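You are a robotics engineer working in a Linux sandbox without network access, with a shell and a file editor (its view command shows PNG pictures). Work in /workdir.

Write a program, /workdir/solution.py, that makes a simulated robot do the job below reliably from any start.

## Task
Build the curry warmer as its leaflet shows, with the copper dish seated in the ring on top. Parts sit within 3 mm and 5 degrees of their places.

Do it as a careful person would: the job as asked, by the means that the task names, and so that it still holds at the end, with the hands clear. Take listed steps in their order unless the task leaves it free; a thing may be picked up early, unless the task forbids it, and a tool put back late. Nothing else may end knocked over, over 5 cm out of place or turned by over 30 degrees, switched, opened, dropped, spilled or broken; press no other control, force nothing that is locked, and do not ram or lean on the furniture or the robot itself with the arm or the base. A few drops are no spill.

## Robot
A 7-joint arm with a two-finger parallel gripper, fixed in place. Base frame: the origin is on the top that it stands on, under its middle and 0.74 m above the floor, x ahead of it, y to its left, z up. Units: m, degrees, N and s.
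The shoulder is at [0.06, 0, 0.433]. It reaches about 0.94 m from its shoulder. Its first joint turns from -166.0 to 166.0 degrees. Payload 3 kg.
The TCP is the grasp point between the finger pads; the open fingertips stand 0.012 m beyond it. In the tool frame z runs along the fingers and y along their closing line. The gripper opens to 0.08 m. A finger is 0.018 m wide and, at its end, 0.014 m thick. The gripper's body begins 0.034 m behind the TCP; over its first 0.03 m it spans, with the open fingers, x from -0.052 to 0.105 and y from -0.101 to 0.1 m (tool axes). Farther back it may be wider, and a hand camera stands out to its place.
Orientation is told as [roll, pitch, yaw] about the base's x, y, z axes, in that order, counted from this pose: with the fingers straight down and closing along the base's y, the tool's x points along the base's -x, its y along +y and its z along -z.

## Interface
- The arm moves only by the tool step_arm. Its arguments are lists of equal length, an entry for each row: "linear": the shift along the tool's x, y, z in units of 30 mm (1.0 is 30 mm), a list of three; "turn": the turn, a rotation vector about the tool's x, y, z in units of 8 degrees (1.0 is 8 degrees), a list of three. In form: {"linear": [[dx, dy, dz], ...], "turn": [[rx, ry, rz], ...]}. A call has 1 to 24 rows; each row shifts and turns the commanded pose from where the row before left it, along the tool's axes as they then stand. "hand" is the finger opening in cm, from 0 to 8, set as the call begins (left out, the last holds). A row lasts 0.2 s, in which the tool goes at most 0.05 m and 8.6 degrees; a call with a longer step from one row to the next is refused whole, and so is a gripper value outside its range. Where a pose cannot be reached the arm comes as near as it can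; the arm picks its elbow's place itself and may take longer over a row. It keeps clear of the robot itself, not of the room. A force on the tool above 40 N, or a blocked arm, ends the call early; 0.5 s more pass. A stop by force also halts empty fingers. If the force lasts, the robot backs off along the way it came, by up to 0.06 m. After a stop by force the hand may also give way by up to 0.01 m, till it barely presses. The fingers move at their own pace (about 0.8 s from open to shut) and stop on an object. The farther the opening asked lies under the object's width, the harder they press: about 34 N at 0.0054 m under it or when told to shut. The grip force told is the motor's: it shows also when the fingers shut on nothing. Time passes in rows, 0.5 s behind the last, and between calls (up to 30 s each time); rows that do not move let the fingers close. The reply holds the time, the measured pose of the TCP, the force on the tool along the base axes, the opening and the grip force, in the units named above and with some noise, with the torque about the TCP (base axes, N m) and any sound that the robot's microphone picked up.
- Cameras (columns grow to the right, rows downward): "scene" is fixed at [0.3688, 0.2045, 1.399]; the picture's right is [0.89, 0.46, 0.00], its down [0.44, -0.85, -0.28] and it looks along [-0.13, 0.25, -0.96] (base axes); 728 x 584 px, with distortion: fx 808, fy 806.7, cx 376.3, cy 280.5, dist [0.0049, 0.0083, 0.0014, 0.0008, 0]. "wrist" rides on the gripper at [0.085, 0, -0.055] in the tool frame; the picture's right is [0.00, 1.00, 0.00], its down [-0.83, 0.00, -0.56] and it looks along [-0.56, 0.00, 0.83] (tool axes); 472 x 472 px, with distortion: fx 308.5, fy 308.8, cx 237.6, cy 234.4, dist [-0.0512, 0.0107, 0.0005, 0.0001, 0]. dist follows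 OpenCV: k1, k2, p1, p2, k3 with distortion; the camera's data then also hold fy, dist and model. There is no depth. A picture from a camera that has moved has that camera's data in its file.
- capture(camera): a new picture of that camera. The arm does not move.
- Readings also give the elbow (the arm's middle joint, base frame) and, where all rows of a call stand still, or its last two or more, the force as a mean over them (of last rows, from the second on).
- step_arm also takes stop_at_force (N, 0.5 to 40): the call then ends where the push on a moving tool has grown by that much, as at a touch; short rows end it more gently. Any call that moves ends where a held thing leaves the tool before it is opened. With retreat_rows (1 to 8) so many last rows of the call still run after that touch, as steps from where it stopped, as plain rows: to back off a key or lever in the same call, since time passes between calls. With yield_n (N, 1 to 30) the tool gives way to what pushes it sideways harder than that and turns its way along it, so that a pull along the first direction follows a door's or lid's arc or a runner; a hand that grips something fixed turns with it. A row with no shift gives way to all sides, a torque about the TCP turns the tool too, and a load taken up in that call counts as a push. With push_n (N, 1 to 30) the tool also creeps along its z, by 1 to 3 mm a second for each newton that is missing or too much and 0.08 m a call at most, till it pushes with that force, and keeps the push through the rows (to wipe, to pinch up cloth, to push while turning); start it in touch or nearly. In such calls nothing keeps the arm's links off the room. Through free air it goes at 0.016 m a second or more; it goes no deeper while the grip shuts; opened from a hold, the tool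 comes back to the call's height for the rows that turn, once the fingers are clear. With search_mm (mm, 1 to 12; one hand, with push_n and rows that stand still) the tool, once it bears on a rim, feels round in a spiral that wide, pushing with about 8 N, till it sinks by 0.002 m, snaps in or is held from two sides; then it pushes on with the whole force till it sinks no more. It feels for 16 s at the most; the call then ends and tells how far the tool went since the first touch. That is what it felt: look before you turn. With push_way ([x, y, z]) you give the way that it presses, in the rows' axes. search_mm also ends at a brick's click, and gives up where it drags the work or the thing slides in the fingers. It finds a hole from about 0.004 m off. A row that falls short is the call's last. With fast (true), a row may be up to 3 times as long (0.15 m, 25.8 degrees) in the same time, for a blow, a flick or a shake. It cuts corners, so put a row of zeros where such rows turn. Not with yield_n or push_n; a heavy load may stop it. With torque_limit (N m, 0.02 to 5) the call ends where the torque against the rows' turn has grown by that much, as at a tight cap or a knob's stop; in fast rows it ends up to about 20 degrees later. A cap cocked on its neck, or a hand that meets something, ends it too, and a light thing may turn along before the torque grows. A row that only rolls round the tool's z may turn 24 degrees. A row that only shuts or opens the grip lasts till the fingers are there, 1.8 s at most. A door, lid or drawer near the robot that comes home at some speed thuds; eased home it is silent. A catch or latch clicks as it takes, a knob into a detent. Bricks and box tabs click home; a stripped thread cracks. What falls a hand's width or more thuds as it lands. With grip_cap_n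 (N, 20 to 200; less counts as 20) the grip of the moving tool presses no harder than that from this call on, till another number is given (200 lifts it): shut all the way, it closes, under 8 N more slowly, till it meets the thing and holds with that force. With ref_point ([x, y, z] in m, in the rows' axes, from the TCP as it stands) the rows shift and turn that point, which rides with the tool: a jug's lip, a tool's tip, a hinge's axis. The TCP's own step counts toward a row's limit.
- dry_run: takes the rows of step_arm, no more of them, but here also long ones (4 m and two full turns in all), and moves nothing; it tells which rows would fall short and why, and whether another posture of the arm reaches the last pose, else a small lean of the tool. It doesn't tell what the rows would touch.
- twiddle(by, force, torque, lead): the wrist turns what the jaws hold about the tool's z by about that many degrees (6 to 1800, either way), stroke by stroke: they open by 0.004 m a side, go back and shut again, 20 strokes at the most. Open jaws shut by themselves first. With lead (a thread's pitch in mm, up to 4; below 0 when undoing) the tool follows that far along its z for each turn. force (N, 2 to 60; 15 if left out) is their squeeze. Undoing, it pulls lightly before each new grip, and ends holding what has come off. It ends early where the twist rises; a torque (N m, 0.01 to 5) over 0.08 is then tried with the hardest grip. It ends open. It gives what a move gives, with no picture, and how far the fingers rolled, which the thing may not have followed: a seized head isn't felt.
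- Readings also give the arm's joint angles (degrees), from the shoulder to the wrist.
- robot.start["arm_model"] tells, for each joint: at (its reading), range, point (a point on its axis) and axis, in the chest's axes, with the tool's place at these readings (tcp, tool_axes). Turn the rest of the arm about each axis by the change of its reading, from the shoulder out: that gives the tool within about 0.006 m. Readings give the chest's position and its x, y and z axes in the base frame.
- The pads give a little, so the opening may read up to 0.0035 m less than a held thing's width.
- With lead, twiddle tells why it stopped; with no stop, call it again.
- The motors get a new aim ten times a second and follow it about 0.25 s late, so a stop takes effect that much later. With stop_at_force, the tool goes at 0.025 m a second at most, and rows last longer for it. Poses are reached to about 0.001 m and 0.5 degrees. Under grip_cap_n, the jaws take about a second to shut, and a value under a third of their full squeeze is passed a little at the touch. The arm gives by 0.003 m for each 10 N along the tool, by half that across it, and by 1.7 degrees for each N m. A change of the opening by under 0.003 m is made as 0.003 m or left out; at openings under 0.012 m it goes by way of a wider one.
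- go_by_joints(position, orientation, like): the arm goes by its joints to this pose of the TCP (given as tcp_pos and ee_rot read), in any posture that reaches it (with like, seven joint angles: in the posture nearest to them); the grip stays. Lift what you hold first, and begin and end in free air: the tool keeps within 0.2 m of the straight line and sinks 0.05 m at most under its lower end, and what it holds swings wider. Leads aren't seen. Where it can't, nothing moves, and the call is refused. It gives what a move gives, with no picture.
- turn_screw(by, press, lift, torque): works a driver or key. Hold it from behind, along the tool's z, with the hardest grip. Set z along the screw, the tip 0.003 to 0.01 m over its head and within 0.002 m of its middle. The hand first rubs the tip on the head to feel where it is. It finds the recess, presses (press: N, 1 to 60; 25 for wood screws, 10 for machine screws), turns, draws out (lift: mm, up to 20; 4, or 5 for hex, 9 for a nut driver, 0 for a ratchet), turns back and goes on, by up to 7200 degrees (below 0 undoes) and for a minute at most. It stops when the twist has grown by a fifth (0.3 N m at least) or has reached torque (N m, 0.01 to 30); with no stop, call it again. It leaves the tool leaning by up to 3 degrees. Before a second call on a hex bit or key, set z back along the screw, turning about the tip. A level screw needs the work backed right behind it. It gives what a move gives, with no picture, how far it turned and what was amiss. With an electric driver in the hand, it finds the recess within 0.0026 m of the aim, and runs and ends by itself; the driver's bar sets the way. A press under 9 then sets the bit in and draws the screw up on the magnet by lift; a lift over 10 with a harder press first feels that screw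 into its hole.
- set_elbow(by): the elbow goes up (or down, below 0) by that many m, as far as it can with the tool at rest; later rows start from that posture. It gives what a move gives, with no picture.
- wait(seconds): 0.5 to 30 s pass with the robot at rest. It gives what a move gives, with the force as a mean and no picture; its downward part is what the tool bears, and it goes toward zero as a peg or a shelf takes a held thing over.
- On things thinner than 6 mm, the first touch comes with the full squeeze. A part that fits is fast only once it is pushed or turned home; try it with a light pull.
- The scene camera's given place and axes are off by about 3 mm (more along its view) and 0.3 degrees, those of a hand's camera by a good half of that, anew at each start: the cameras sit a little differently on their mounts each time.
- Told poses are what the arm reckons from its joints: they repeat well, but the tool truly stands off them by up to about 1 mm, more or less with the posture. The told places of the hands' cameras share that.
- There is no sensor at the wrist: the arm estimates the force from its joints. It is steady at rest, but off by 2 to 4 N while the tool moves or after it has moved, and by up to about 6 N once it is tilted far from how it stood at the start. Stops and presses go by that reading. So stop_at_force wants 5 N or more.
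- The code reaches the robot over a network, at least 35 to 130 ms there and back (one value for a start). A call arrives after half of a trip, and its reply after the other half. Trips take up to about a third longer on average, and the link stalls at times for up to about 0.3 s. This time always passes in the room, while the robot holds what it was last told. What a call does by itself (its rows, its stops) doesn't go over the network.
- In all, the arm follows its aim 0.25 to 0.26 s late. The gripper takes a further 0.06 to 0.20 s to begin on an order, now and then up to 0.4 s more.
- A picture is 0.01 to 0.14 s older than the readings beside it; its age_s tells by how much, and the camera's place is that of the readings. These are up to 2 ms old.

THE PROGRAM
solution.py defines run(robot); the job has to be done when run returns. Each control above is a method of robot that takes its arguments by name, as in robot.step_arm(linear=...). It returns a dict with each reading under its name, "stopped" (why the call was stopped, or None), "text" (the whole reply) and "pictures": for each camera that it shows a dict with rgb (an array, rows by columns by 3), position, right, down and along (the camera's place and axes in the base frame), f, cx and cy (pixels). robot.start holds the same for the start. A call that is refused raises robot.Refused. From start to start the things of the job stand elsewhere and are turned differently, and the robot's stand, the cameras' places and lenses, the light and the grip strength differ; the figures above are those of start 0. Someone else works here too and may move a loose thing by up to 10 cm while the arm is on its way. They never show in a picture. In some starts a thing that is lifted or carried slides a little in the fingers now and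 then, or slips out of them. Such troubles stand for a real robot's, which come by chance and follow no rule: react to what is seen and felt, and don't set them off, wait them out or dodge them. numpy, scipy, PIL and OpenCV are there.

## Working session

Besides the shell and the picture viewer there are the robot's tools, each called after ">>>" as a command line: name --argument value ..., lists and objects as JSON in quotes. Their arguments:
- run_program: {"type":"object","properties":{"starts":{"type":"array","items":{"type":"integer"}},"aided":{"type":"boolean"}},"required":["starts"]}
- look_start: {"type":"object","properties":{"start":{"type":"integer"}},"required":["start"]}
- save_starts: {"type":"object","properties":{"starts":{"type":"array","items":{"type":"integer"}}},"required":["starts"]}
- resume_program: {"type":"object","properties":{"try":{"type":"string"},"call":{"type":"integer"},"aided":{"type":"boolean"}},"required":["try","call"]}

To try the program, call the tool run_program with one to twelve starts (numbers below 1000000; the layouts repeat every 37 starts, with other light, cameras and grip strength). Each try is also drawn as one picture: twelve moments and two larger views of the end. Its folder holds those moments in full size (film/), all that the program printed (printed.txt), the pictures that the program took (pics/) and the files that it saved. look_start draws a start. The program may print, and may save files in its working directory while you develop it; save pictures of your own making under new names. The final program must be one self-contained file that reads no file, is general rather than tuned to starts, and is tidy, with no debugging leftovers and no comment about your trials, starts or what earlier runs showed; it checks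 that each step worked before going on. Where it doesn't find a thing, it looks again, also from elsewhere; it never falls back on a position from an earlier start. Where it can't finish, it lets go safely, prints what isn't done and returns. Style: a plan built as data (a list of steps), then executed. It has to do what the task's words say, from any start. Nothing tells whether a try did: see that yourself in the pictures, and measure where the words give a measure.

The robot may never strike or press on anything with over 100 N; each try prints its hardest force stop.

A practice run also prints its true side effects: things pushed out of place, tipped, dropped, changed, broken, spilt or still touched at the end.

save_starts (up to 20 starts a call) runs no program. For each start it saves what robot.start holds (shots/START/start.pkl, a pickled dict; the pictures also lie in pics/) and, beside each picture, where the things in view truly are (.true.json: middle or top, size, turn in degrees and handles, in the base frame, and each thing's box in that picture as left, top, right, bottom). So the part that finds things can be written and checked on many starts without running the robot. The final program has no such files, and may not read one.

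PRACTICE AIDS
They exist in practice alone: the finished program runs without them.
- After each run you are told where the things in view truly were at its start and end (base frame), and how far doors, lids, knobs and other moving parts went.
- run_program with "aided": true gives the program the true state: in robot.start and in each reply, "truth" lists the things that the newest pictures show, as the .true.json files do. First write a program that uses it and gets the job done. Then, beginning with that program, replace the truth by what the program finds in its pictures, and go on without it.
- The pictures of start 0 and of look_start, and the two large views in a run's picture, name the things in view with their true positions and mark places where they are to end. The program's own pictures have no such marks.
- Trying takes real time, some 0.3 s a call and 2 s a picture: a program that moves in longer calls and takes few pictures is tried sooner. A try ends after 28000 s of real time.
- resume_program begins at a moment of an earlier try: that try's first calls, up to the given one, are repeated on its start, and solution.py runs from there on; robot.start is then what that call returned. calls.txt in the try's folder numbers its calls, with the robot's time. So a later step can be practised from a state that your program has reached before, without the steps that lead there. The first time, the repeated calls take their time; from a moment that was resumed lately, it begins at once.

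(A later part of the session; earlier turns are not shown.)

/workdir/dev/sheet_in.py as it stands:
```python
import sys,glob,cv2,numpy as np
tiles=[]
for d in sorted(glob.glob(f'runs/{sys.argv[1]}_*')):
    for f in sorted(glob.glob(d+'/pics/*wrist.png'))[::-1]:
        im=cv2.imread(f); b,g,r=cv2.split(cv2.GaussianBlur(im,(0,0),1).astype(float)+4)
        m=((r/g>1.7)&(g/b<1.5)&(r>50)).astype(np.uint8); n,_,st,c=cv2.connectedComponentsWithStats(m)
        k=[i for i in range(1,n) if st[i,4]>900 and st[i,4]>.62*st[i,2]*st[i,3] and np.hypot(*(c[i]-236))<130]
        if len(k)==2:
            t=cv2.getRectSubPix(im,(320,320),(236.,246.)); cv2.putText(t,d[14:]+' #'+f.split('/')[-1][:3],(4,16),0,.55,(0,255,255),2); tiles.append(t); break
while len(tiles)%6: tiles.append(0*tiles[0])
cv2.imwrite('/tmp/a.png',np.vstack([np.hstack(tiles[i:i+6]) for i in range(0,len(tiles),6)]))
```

>>> run_program --starts '[136,137,138,139,140,141,142,143,144,145,146,147]'

```text
start 136: the program ran to its end; ended at 544 s after 415 calls; force stops 0; side effects: none; picture: runs/027_start136/film.png
truly, at the start (base frame, m): warmer base middle [0.281, 0.45, 0.009], turned 32.0 degrees; brass post middle [0.019, 0.314, 0.047], turned 40.0 degrees; brass post middle [0.053, 0.343, 0.047], turned 40.0 degrees; brass post middle [0.086, 0.371, 0.047], turned 40.0 degrees; brass post middle [0.12, 0.4, 0.047], turned 40.0 degrees; red tealight middle [0.198, 0.561, 0.008], turned -82.0 degrees; red tealight middle [0.025, 0.593, 0.008], turned 119.0 degrees; top ring middle [-0.065, 0.403, 0.018], turned 47.0 degrees; copper curry dish middle [0.158, 0.712, 0.032], turned -144.0 degrees; ring rest middle [-0.065, 0.403, 0.007], turned 47.0 degrees; nylon washer middle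 [-0.339, 0.304, 0.016], turned 45.0 degrees; red crank middle [-0.273, 0.285, 0.025], turned 45.0 degrees; mill parts rest middle [-0.276, 0.283, 0.007], turned 45.0 degrees; bridge bar middle [-0.237, 0.244, 0.018], turned 45.0 degrees; curry warmer leaflet middle [-0.067, 0.814, 0.133], turned 42.0 degrees
truly, at the end (base frame, m): warmer base middle [0.281, 0.45, 0.009], turned 32.0 degrees; brass post middle [0.267, 0.387, 0.047], turned -7.0 degrees; top ring middle [0.282, 0.449, 0.08], turned 33.0 degrees; copper curry dish middle [0.281, 0.45, 0.11], turned -147.0 degrees
The curry warmer is built.

start 137: the program ran to its end; ended at 581 s after 420 calls; force stops 0; side effects: none; picture: runs/027_start137/film.png
truly, at the start (base frame, m): warmer base middle [0.378, 0.206, 0.009], turned 86.0 degrees; brass post middle [0.118, 0.231, 0.047], turned 3.0 degrees; brass post middle [0.162, 0.234, 0.047], turned 3.0 degrees; brass post middle [0.206, 0.236, 0.047], turned 3.0 degrees; brass post middle [0.25, 0.238, 0.047], turned 3.0 degrees; red tealight middle [0.028, 0.403, 0.008], turned -139.0 degrees; red tealight middle [0.299, 0.077, 0.008], turned 180.0 degrees; top ring middle [0.187, 0.391, 0.018], turned -1.0 degrees; copper curry dish middle [0.637, 0.181, 0.032], turned -148.0 degrees; post holder middle [0.184, 0.235, 0.009], turned 3.0 degrees; ring rest middle [0.187, 0.391, 0.007], turned -1.0 degrees
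truly, at the end (base frame, m): warmer base middle [0.378, 0.206, 0.009], turned 86.0 degrees; brass post middle [0.329, 0.165, 0.047], turned -20.0 degrees; brass post middle [0.42, 0.157, 0.047], turned -3.0 degrees; brass post middle [0.426, 0.248, 0.047], turned -21.0 degrees; red tealight middle [0.375, 0.18, 0.021], turned 147.0 degrees; top ring middle [0.378, 0.206, 0.08], turned -4.0 degrees; copper curry dish middle [0.377, 0.205, 0.11], turned -94.0 degrees; post holder middle [0.185, 0.235, 0.009], turned 3.0 degrees
The curry warmer is built.

start 138: the program ran to its end; ended at 590 s after 423 calls; force stops 0; side effects: none; picture: runs/027_start138/film.png
truly, at the start (base frame, m): warmer base middle [0.451, 0.33, 0.009], turned -14.0 degrees; brass post middle [0.186, 0.098, 0.047], turned 32.0 degrees; brass post middle [0.224, 0.121, 0.047], turned 32.0 degrees; brass post middle [0.261, 0.144, 0.047], turned 32.0 degrees; brass post middle [0.299, 0.167, 0.047], turned 32.0 degrees; red tealight middle [0.363, 0.196, 0.008], turned 80.0 degrees; red tealight middle [0.471, 0.138, 0.008], turned -168.0 degrees; top ring middle [0.26, 0.352, 0.018], turned -3.0 degrees; copper curry dish middle [0.692, 0.241, 0.032], turned -74.0 degrees; ring rest middle [0.26, 0.352, 0.007], turned -3.0 degrees; curry warmer leaflet middle [0.45, 0.629, 0.133], turned 0.0 degrees; red crank middle [-0.042, 0.395, 0.025], turned 0.0 degrees
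truly, at the end (base frame, m): warmer base middle [0.451, 0.33, 0.009], turned -14.0 degrees; brass post middle [0.396, 0.297, 0.047], turned -7.0 degrees; top ring middle [0.451, 0.33, 0.08], turned -13.0 degrees; copper curry dish middle [0.452, 0.33, 0.11], turned -13.0 degrees; post holder middle [0.243, 0.131, 0.009], turned 31.0 degrees; ring rest middle [0.26, 0.352, 0.007], turned -3.0 degrees
The curry warmer is built.

start 139: the program ran to its end; ended at 584 s after 412 calls; force stops 0; side effects: none; picture: runs/027_start139/film.png
truly, at the start (base frame, m): warmer base middle [0.612, -0.085, 0.009], turned -44.0 degrees; brass post middle [0.298, -0.123, 0.047], turned -61.0 degrees; brass post middle [0.32, -0.161, 0.047], turned -61.0 degrees; brass post middle [0.341, -0.2, 0.047], turned -61.0 degrees; brass post middle [0.363, -0.238, 0.047], turned -61.0 degrees; red tealight middle [0.362, -0.03, 0.008], turned -141.0 degrees; red tealight middle [0.487, -0.256, 0.008], turned 90.0 degrees; top ring middle [0.513, 0.089, 0.018], turned -45.0 degrees; copper curry dish middle [0.718, -0.305, 0.032], turned 170.0 degrees; ring rest middle [0.513, 0.089, 0.007], turned -45.0 degrees; curry warmer leaflet middle [0.799, 0.078, 0.133], turned -43.0 degrees; red crank middle [0.285, 0.273, 0.025], turned -45.0 degrees; mill parts rest middle [0.283, 0.276, 0.007], turned -45.0 degrees; nylon washer middle [0.304, 0.34, 0.016], turned -45.0 degrees; bridge bar middle [0.244, 0.237, 0.018], turned -45.0 degrees; mill drawer middle [0.176, 0.121, 0.018], turned -45.0 degrees
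truly, at the end (base frame, m): warmer base middle [0.612, -0.085, 0.009], turned -43.0 degrees; brass post middle [0.548, -0.087, 0.047], turned -38.0 degrees; top ring middle [0.611, -0.085, 0.08], turned -43.0 degrees; copper curry dish middle [0.612, -0.085, 0.11], turned 137.0 degrees; post holder middle [0.329, -0.182, 0.009], turned -61.0 degrees
The curry warmer is built.

start 140: the program ran to its end; ended at 614 s after 422 calls; force stops 0; side effects: none; picture: runs/027_start140/film.png
truly, at the start (base frame, m): warmer base middle [0.465, -0.209, 0.009], turned 127.0 degrees; brass post middle [0.283, 0.006, 0.047], turned -43.0 degrees; brass post middle [0.315, -0.024, 0.047], turned -43.0 degrees; brass post middle [0.347, -0.054, 0.047], turned -43.0 degrees; brass post middle [0.379, -0.084, 0.047], turned -43.0 degrees; red tealight middle [0.403, 0.05, 0.008], turned -23.0 degrees; red tealight middle [0.321, 0.119, 0.008], turned 168.0 degrees; top ring middle [0.568, 0.01, 0.018], turned -57.0 degrees; copper curry dish middle [0.766, -0.226, 0.032], turned -45.0 degrees; ring rest middle [0.568, 0.01, 0.007], turned -57.0 degrees; post holder middle [0.331, -0.039, 0.009], turned -43.0 degrees; red crank middle [0.285, 0.273, 0.025], turned -45.0 degrees; bridge bar middle [0.244, 0.237, 0.018], turned -45.0 degrees; mill parts rest middle [0.283, 0.276, 0.007], turned -45.0 degrees; nylon washer middle [0.304, 0.339, 0.016], turned -45.0 degrees; curry warmer leaflet middle [0.81, 0.063, 0.133], turned -44.0 degrees
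truly, at the end (base frame, m): warmer base middle [0.465, -0.209, 0.009], turned 127.0 degrees; brass post middle [0.402, -0.201, 0.047], turned -64.0 degrees; top ring middle [0.466, -0.21, 0.08], turned -53.0 degrees; copper curry dish middle [0.465, -0.209, 0.11], turned -52.0 degrees; post holder middle [0.33, -0.04, 0.009], turned -44.0 degrees
The curry warmer is built.

start 141: the program ran to its end; ended at 600 s after 425 calls; force stops 0; side effects: none; picture: runs/027_start141/film.png
truly, at the start (base frame, m): warmer base middle [0.583, -0.123, 0.009], turned -48.0 degrees; brass post middle [0.249, -0.028, 0.047], turned -27.0 degrees; brass post middle [0.288, -0.048, 0.047], turned -27.0 degrees; brass post middle [0.327, -0.068, 0.047], turned -27.0 degrees; brass post middle [0.366, -0.088, 0.047], turned -27.0 degrees; red tealight middle [0.414, -0.224, 0.008], turned 7.0 degrees; red tealight middle [0.392, 0.026, 0.008], turned 58.0 degrees; top ring middle [0.487, 0.125, 0.018], turned -39.0 degrees; copper curry dish middle [0.773, -0.276, 0.032], turned -148.0 degrees; ring rest middle [0.487, 0.125, 0.007], turned -39.0 degrees; post holder middle [0.308, -0.058, 0.009], turned -27.0 degrees; bridge bar middle [0.244, 0.237, 0.018], turned -45.0 degrees; red crank middle [0.285, 0.273, 0.025], turned -45.0 degrees; mill parts rest middle [0.283, 0.276, 0.007], turned -45.0 degrees; nylon washer middle [0.304, 0.34, 0.016], turned -45.0 degrees; mill drawer middle [0.176, 0.121, 0.018], turned -45.0 degrees
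truly, at the end (base frame, m): warmer base middle [0.583, -0.123, 0.009], turned -48.0 degrees; brass post middle [0.519, -0.12, 0.047], turned -23.0 degrees; brass post middle [0.58, -0.187, 0.047], turned -28.0 degrees; top ring middle [0.583, -0.124, 0.08], turned -48.0 degrees; copper curry dish middle [0.583, -0.124, 0.11], turned 132.0 degrees; post holder middle [0.308, -0.055, 0.009], turned -27.0 degrees
The curry warmer is built.

start 142: the program ran to its end; ended at 571 s after 409 calls; force stops 0; side effects: none; picture: runs/027_start142/film.png
truly, at the start (base frame, m): warmer base middle [0.196, 0.611, 0.009], turned -40.0 degrees; brass post middle [0.1, 0.324, 0.047], turned 17.0 degrees; brass post middle [0.143, 0.337, 0.047], turned 17.0 degrees; brass post middle [0.185, 0.35, 0.047], turned 17.0 degrees; brass post middle [0.227, 0.363, 0.047], turned 17.0 degrees; red tealight middle [-0.044, 0.393, 0.008], turned 69.0 degrees; red tealight middle [0.293, 0.527, 0.008], turned 60.0 degrees; top ring middle [-0.006, 0.555, 0.018], turned 44.0 degrees; copper curry dish middle [0.356, 0.757, 0.032], turned 135.0 degrees; post holder middle [0.164, 0.344, 0.009], turned 17.0 degrees
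truly, at the end (base frame, m): warmer base middle [0.196, 0.611, 0.009], turned -40.0 degrees; brass post middle [0.132, 0.605, 0.047], turned 16.0 degrees; brass post middle [0.202, 0.547, 0.047], turned -19.0 degrees; top ring middle [0.196, 0.611, 0.08], turned 51.0 degrees; copper curry dish middle [0.196, 0.611, 0.11], turned 141.0 degrees; post holder middle [0.164, 0.343, 0.009], turned 17.0 degrees
The curry warmer is built.

start 143: the program ran to its end; ended at 604 s after 446 calls; force stops 0; side effects: none; picture: runs/027_start143/film.png
truly, at the start (base frame, m): warmer base middle [0.095, -0.528, 0.009], turned -96.0 degrees; brass post middle [0.118, -0.248, 0.047], turned -109.0 degrees; brass post middle [0.103, -0.29, 0.047], turned -109.0 degrees; brass post middle [0.089, -0.332, 0.047], turned -109.0 degrees; brass post middle [0.075, -0.373, 0.047], turned -109.0 degrees; red tealight middle [0.359, -0.487, 0.008], turned 96.0 degrees; red tealight middle [0.414, -0.57, 0.008], turned 62.0 degrees; top ring middle [0.267, -0.301, 0.018], turned -74.0 degrees; copper curry dish middle [0.214, -0.74, 0.032], turned -4.0 degrees; ring rest middle [0.267, -0.301, 0.007], turned -74.0 degrees; post holder middle [0.096, -0.311, 0.009], turned -109.0 degrees; curry warmer leaflet middle [0.576, -0.493, 0.133], turned -90.0 degrees; mill drawer middle [0.16, -0.089, 0.018], turned -90.0 degrees; bridge bar middle [0.29, -0.055, 0.018], turned -90.0 degrees; mill parts rest middle [0.345, -0.055, 0.007], turned -90.0 degrees
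truly, at the end (base frame, m): warmer base middle [0.095, -0.528, 0.009], turned -96.0 degrees; brass post middle [0.054, -0.478, 0.047], turned -119.0 degrees; top ring middle [0.094, -0.528, 0.08], turned -96.0 degrees; copper curry dish middle [0.094, -0.529, 0.11], turned -97.0 degrees; post holder middle [0.096, -0.311, 0.009], turned -109.0 degrees
copper dish: the part has left the fingers
The curry warmer is built.

start 144: the program ran to its end; ended at 612 s after 439 calls; force stops 0; side effects: none; picture: runs/027_start144/film.png
truly, at the start (base frame, m): warmer base middle [0.37, 0.555, 0.009], turned -72.0 degrees; brass post middle [0.002, 0.415, 0.047], turned 41.0 degrees; brass post middle [0.036, 0.444, 0.047], turned 41.0 degrees; brass post middle [0.069, 0.473, 0.047], turned 41.0 degrees; brass post middle [0.102, 0.502, 0.047], turned 41.0 degrees; red tealight middle [0.119, 0.351, 0.008], turned 25.0 degrees; red tealight middle [0.231, 0.443, 0.008], turned 131.0 degrees; top ring middle [-0.056, 0.531, 0.018], turned 43.0 degrees; copper curry dish middle [0.236, 0.781, 0.032], turned -54.0 degrees; post holder middle [0.052, 0.458, 0.009], turned 41.0 degrees; ring rest middle [-0.056, 0.531, 0.007], turned 43.0 degrees; curry warmer leaflet middle [-0.046, 0.837, 0.133], turned 46.0 degrees
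truly, at the end (base frame, m): warmer base middle [0.37, 0.555, 0.009], turned -72.0 degrees; brass post middle [0.341, 0.498, 0.047], turned -4.0 degrees; top ring middle [0.37, 0.556, 0.08], turned 18.0 degrees; copper curry dish middle [0.369, 0.555, 0.11], turned -71.0 degrees
copper dish: the part has left the fingers
The curry warmer is built.

start 145: the program ran to its end; ended at 562 s after 419 calls; force stops 0; side effects: none; picture: runs/027_start145/film.png
truly, at the start (base frame, m): warmer base middle [0.27, -0.503, 0.009], turned 89.0 degrees; brass post middle [0.109, -0.219, 0.047], turned -66.0 degrees; brass post middle [0.126, -0.259, 0.047], turned -66.0 degrees; brass post middle [0.144, -0.299, 0.047], turned -66.0 degrees; brass post middle [0.162, -0.34, 0.047], turned -66.0 degrees; red tealight middle [0.133, -0.485, 0.008], turned -105.0 degrees; red tealight middle [0.474, -0.475, 0.008], turned -21.0 degrees; top ring middle [0.4, -0.239, 0.018], turned -71.0 degrees; copper curry dish middle [0.233, -0.731, 0.032], turned 146.0 degrees; post holder middle [0.135, -0.279, 0.009], turned -66.0 degrees; ring rest middle [0.4, -0.239, 0.007], turned -71.0 degrees; mill drawer middle [0.21, -0.038, 0.018], turned -90.0 degrees; bridge bar middle [0.34, -0.005, 0.018], turned -90.0 degrees; curry warmer leaflet middle [0.618, -0.463, 0.133], turned -90.0 degrees
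truly, at the end (base frame, m): warmer base middle [0.27, -0.503, 0.009], turned 89.0 degrees; brass post middle [0.225, -0.457, 0.047], turned -39.0 degrees; brass post middle [0.224, -0.548, 0.047], turned -46.0 degrees; top ring middle [0.27, -0.503, 0.08], turned -90.0 degrees; copper curry dish middle [0.269, -0.502, 0.11], turned 90.0 degrees; post holder middle [0.135, -0.279, 0.009], turned -66.0 degrees
The curry warmer is built.

start 146: the program ran to its end; ended at 559 s after 417 calls; force stops 0; side effects: none; picture: runs/027_start146/film.png
truly, at the start (base frame, m): warmer base middle [0.226, 0.466, 0.009], turned -24.0 degrees; brass post middle [0.028, 0.294, 0.047], turned 10.0 degrees; brass post middle [0.072, 0.301, 0.047], turned 10.0 degrees; brass post middle [0.115, 0.309, 0.047], turned 10.0 degrees; brass post middle [0.159, 0.316, 0.047], turned 10.0 degrees; red tealight middle [0.067, 0.642, 0.008], turned -42.0 degrees; red tealight middle [0.049, 0.565, 0.008], turned 69.0 degrees; top ring middle [-0.031, 0.416, 0.018], turned 41.0 degrees; copper curry dish middle [0.326, 0.725, 0.032], turned 175.0 degrees; ring rest middle [-0.031, 0.416, 0.007], turned 41.0 degrees; red crank middle [-0.238, 0.25, 0.025], turned 45.0 degrees; nylon washer middle [-0.304, 0.269, 0.016], turned 45.0 degrees; mill parts rest middle [-0.24, 0.248, 0.007], turned 45.0 degrees; bridge bar middle [-0.201, 0.209, 0.018], turned 45.0 degrees; curry warmer leaflet middle [-0.039, 0.768, 0.133], turned 43.0 degrees; post holder middle [0.093, 0.305, 0.009], turned 10.0 degrees
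truly, at the end (base frame, m): warmer base middle [0.226, 0.466, 0.009], turned -24.0 degrees; brass post middle [0.249, 0.406, 0.047], turned 29.0 degrees; top ring middle [0.225, 0.466, 0.08], turned -24.0 degrees; copper curry dish middle [0.226, 0.466, 0.11], turned 155.0 degrees; post holder middle [0.093, 0.305, 0.009], turned 9.0 degrees
The curry warmer is built.

start 147: the program ran to its end; ended at 603 s after 416 calls; force stops 0; side effects: none; picture: runs/027_start147/film.png
truly, at the start (base frame, m): warmer base middle [0.262, 0.207, 0.009], turned -88.0 degrees; brass post middle [0.164, 0.481, 0.047], turned -66.0 degrees; brass post middle [0.182, 0.441, 0.047], turned -66.0 degrees; brass post middle [0.199, 0.401, 0.047], turned -66.0 degrees; brass post middle [0.217, 0.361, 0.047], turned -66.0 degrees; red tealight middle [0.403, 0.171, 0.008], turned -32.0 degrees; red tealight middle [0.423, 0.529, 0.008], turned -78.0 degrees; top ring middle [0.388, 0.402, 0.018], turned -90.0 degrees; copper curry dish middle [0.401, -0.012, 0.032], turned 75.0 degrees; ring rest middle [0.388, 0.402, 0.007], turned -90.0 degrees; post holder middle [0.191, 0.421, 0.009], turned -66.0 degrees; curry warmer leaflet middle [0.623, 0.181, 0.133], turned -89.0 degrees
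truly, at the end (base frame, m): warmer base middle [0.262, 0.207, 0.009], turned -88.0 degrees; brass post middle [0.306, 0.253, 0.047], turned -76.0 degrees; brass post middle [0.218, 0.16, 0.047], turned -106.0 degrees; brass post middle [0.215, 0.251, 0.047], turned -76.0 degrees; red tealight middle [0.261, 0.234, 0.021], turned -11.0 degrees; top ring middle [0.263, 0.207, 0.08], turned -178.0 degrees; copper curry dish middle [0.262, 0.206, 0.11], turned 92.0 degrees; ring rest middle [0.389, 0.402, 0.007], turned -90.0 degrees
The curry warmer is built.
```

```bash
cd /workdir && cmp solution.py dev/solution_final2.py && echo same && OMP_NUM_THREADS=1 python dev/t_tea.py 027 2>&1 | tail -14; python dev/sheet_in.py 027; for s in 143 144; do echo == $s; tail -62 runs/027_start$s/calls.txt | cut -c1-200; done
```

```text
same
027_start136  n17 e0.94 mid [-0.9  0.7 -0.9] tilt 2.5  n12 e0.94 mid [ 0.1 -0.5 -1. ] tilt 2.0
027_start137  n20 e0.93 mid [-0.5 -1.4 -0.1] tilt 0.8  n16 e0.93 mid [ 0.2 -0.6 -0.5] tilt 1.6
027_start138  n18 e0.94 mid [-0.5 -0.5 -0.2] tilt 1.8  n19 e0.94 mid [-0.1  0.3 -0.2] tilt 0.5
027_start139  n15 e0.94 mid [0.5 0.2 0. ] tilt 0.7  n15 e0.94 mid [-0.5 -0.5  0. ] tilt 0.7
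027_start140  n18 e0.92 mid [-0.3  0.7 -0.3] tilt 1.1  n17 e0.93 mid [ 0.6  0.7 -0.1] tilt 0.8
027_start141  n19 e0.93 mid [-0.7 -0.6 -0.4] tilt 1.6  n15 e0.93 mid [-1.4  0.4 -0.5] tilt 1.0
027_start142  n16 e0.94 mid [ 0.2 -0.9 -0.5] tilt 0.9  n16 e0.94 mid [ 0.3 -0.6 -0.4] tilt 0.9
027_start143  n18 e0.93 mid [-0.4 -1.1 -0.6] tilt 1.5  n16 e0.93 mid [ 0.3 -0.5 -0.6] tilt 1.6
027_start144  n17 e0.94 mid [ 0.2 -0.6 -0.4] tilt 1.0  n16 e0.94 mid [ 0.5  0.6 -0.4] tilt 0.6
027_start145  n17 e0.93 mid [-0.7  0.5 -0.2] tilt 1.5  n16 e0.94 mid [ 0.1  0.7 -0.2] tilt 1.0
027_start146  n18 e0.93 mid [-0.9 -0.1 -0.4] tilt 1.8  n10 e0.94 mid [-0.7  0.8 -0.5] tilt 1.9
027_start147  n17 e0.92 mid [-0.2  0.5  0.1] tilt 2.2  n15 e0.92 mid [-0.5  0.  -0.2] tilt 2.8
== 143
385 515.0 s step_arm
386 516.0 s wait
387 517.5 s step_arm
388 517.8 s dry_run
389 518.8 s wait
390 520.7 s step_arm
391 522.2 s step_arm
392 523.2 s wait
393 524.6 s step_arm
394 526.1 s step_arm
395 527.2 s wait
396 527.2 s capture
397 529.7 s go_by_joints
398 530.8 s wait
399 530.8 s capture
400 534.2 s go_by_joints
401 535.3 s wait
402 535.3 s capture
403 540.8 s go_by_joints
404 541.9 s wait
405 543.2 s step_arm
406 544.3 s wait
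407 544.3 s dry_run
408 545.4 s step_arm
409 546.5 s wait
410 546.5 s capture
411 547.8 s step_arm
412 548.8 s wait
413 551.2 s step_arm
414 552.2 s wait
415 553.4 s step_arm
416 554.4 s wait
417 555.8 s step_arm
418 556.0 s dry_run
419 557.1 s wait
420 561.7 s step_arm
421 562.8 s wait
422 562.8 s capture
423 567.4 s dry_run
424 568.7 s step_arm
425 569.8 s wait
426 569.8 s capture
427 575.6 s step_arm
428 576.6 s wait
429 576.7 s capture
430 581.7 s step_arm
431 582.7 s wait
432 584.7 s step_arm
433 585.7 s wait
434 586.7 s step_arm
435 587.8 s wait
436 589.1 s step_arm
437 590.3 s step_arm
438 591.3 s wait
439 593.1 s go_by_joints
440 594.2 s wait
441 594.2 s capture
442 597.9 s go_by_joints
443 598.9 s wait
444 599.0 s capture
445 602.8 s go_by_joints
446 603.9 s wait
== 144
377 522.0 s wait
378 524.4 s step_arm
379 525.5 s wait
380 526.6 s step_arm
381 527.7 s wait
382 529.1 s step_arm
383 529.4 s dry_run
384 530.5 s wait
385 532.0 s step_arm
386 533.5 s step_arm
387 534.6 s wait
388 536.0 s step_arm
389 537.4 s step_arm
390 538.4 s wait
391 538.5 s capture
392 540.1 s go_by_joints
393 541.2 s wait
394 541.4 s capture
395 545.0 s go_by_joints
396 546.0 s wait
397 546.1 s capture
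398 551.2 s go_by_joints
399 552.3 s wait
400 553.5 s step_arm
401 554.6 s wait
402 554.7 s dry_run
403 555.6 s step_arm
404 556.7 s wait
405 556.8 s capture
406 558.1 s step_arm
407 559.1 s wait
408 561.5 s step_arm
409 562.6 s wait
410 563.6 s step_arm
411 564.7 s wait
412 566.1 s step_arm
413 566.4 s dry_run
414 567.4 s wait
415 572.8 s step_arm
416 573.8 s step_arm
417 574.9 s wait
418 575.0 s capture
419 581.0 s step_arm
420 582.0 s wait
421 582.1 s capture
422 587.5 s step_arm
423 588.6 s wait
424 590.6 s step_arm
425 591.7 s wait
426 592.9 s step_arm
427 593.9 s wait
428 595.2 s step_arm
429 596.6 s step_arm
430 597.6 s wait
431 599.5 s go_by_joints
432 600.6 s wait
433 600.6 s capture
434 604.1 s go_by_joints
435 605.2 s wait
436 605.3 s capture
437 610.4 s go_by_joints
438 611.5 s wait
```

View /workdir/runs/027_start143/film.png

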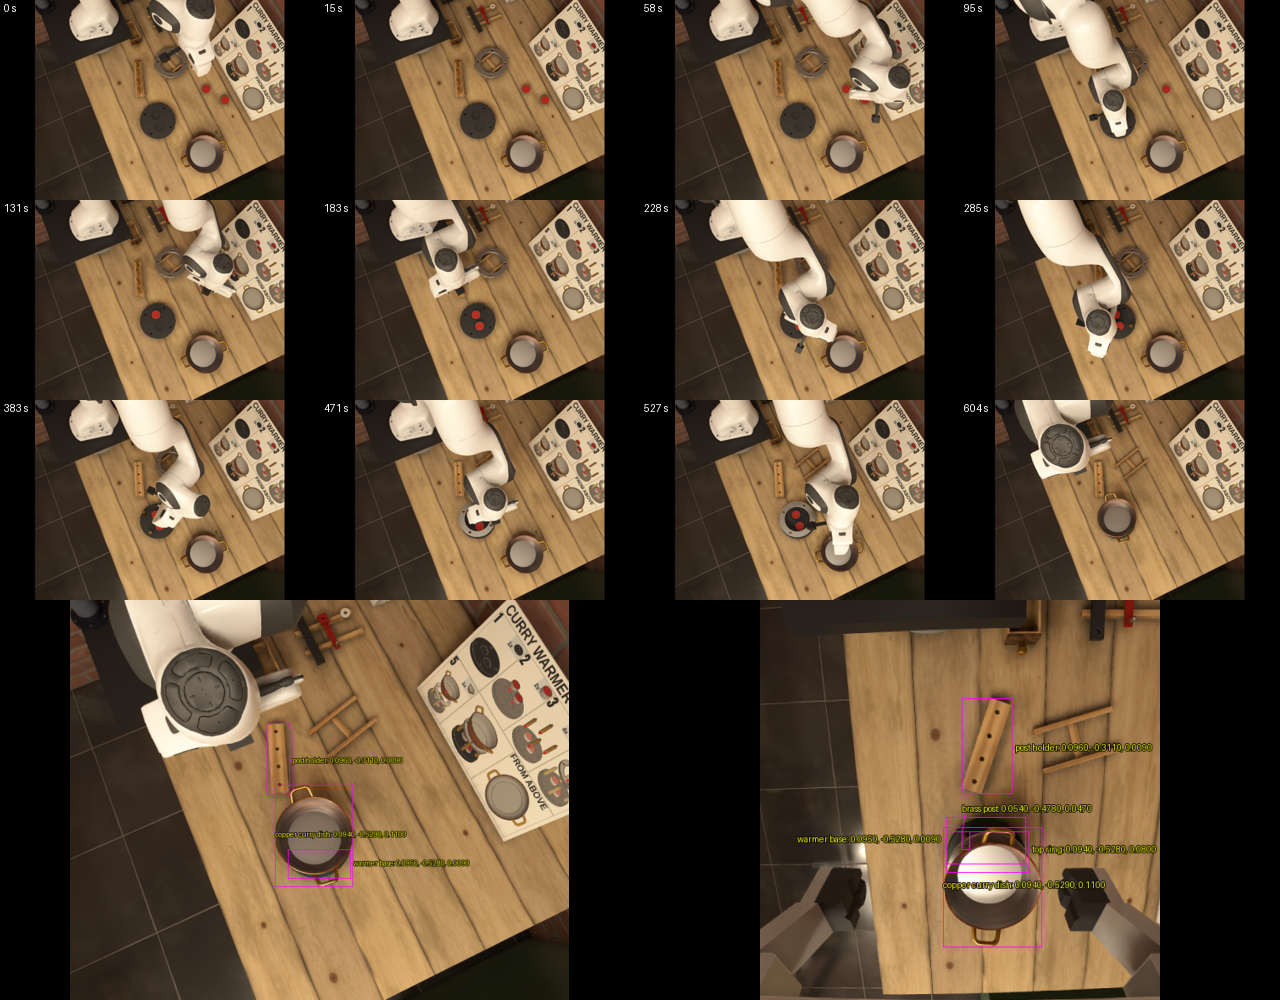

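View /workdir/runs/027_start144/film.png

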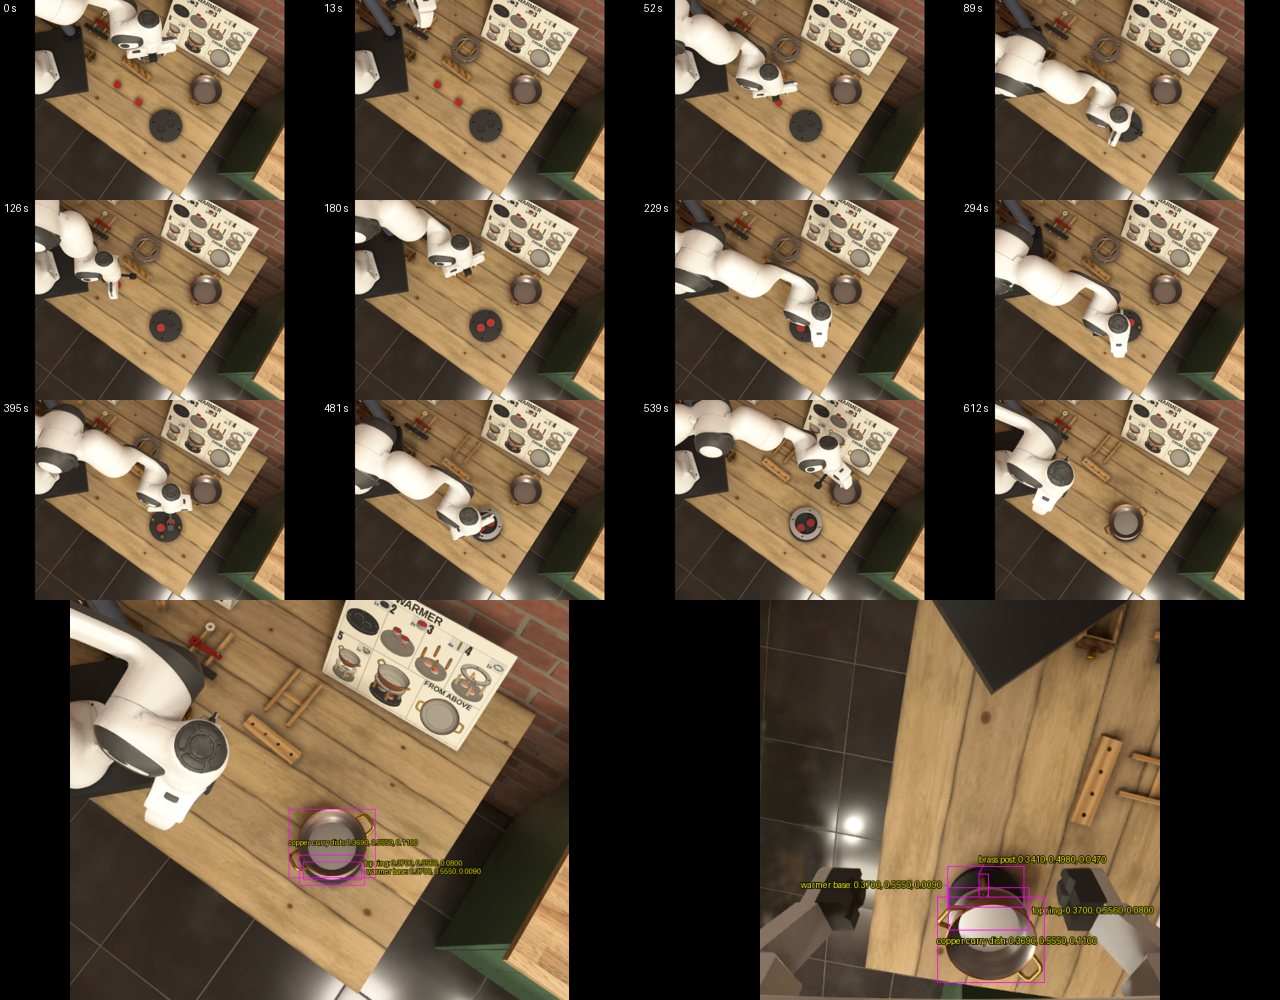

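View /tmp/a.png

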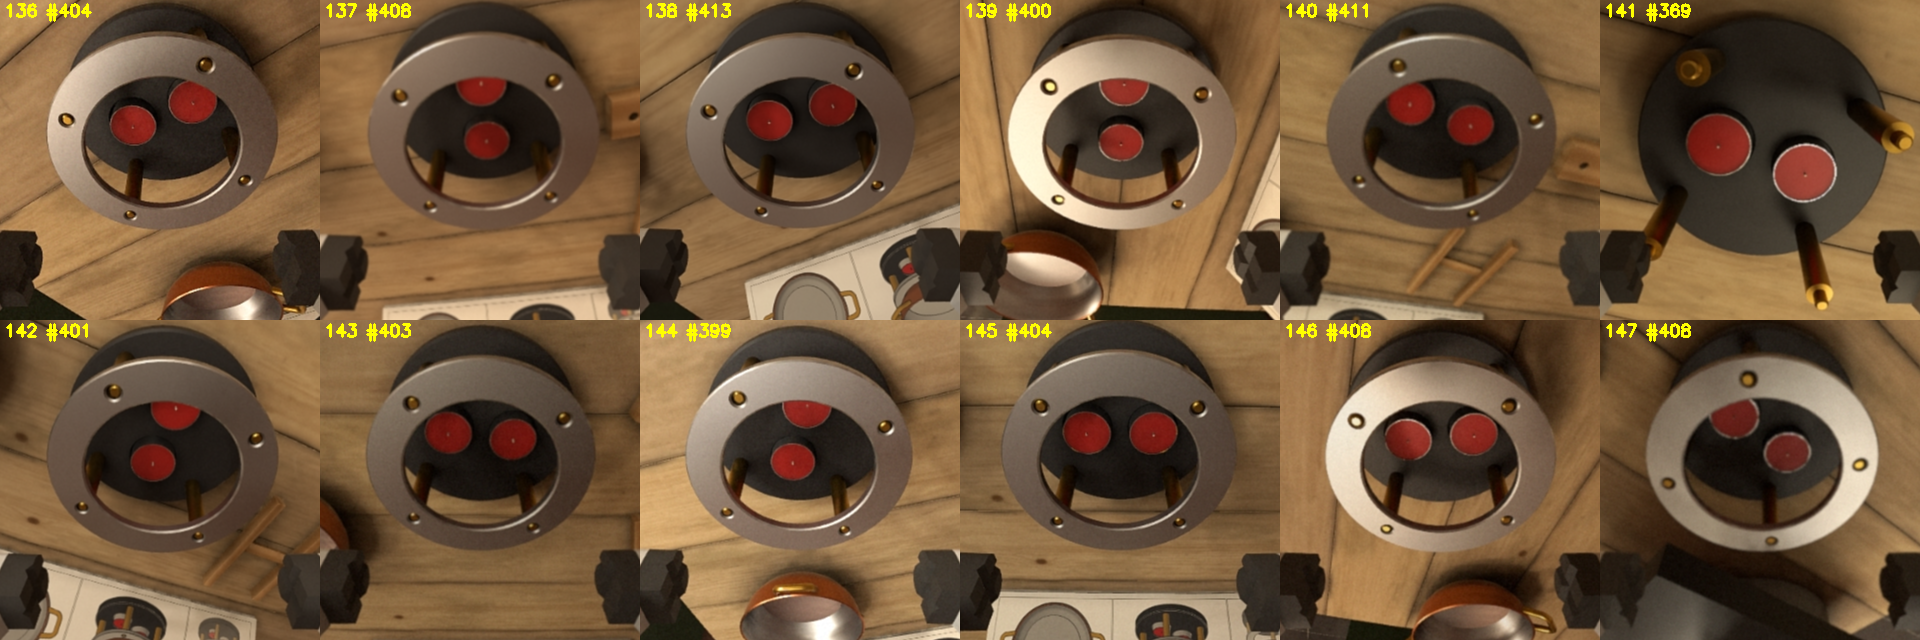

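```bash
cd /workdir && cmp solution.py dev/solution_final2.py && echo same; for d in runs/026_* runs/027_*; do echo "$(basename $d): $(tr '\n' '|' < $d/printed.txt)"; done; grep -nE "open\(|truth|pickle|imwrite|np\.load|np\.save" solution.py
```

```text
same
026_start124: The curry warmer is built.|
026_start125: The curry warmer is built.|
026_start126: tealight 2: the part is no longer where it was seen|The curry warmer is built.|
026_start127: The curry warmer is built.|
026_start128: The curry warmer is built.|
026_start129: post 1: the part has left the fingers|The curry warmer is built.|
026_start130: The curry warmer is built.|
026_start131: The curry warmer is built.|
026_start132: The curry warmer is built.|
026_start133: The curry warmer is built.|
026_start134: post 1: the part has left the fingers|The curry warmer is built.|
026_start135: The curry warmer is built.|
027_start136: The curry warmer is built.|
027_start137: The curry warmer is built.|
027_start138: The curry warmer is built.|
027_start139: The curry warmer is built.|
027_start140: The curry warmer is built.|
027_start141: The curry warmer is built.|
027_start142: The curry warmer is built.|
027_start143: copper dish: the part has left the fingers|The curry warmer is built.|
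027_start144: copper dish: the part has left the fingers|The curry warmer is built.|
027_start145: The curry warmer is built.|
027_start146: The curry warmer is built.|
027_start147: The curry warmer is built.|
```

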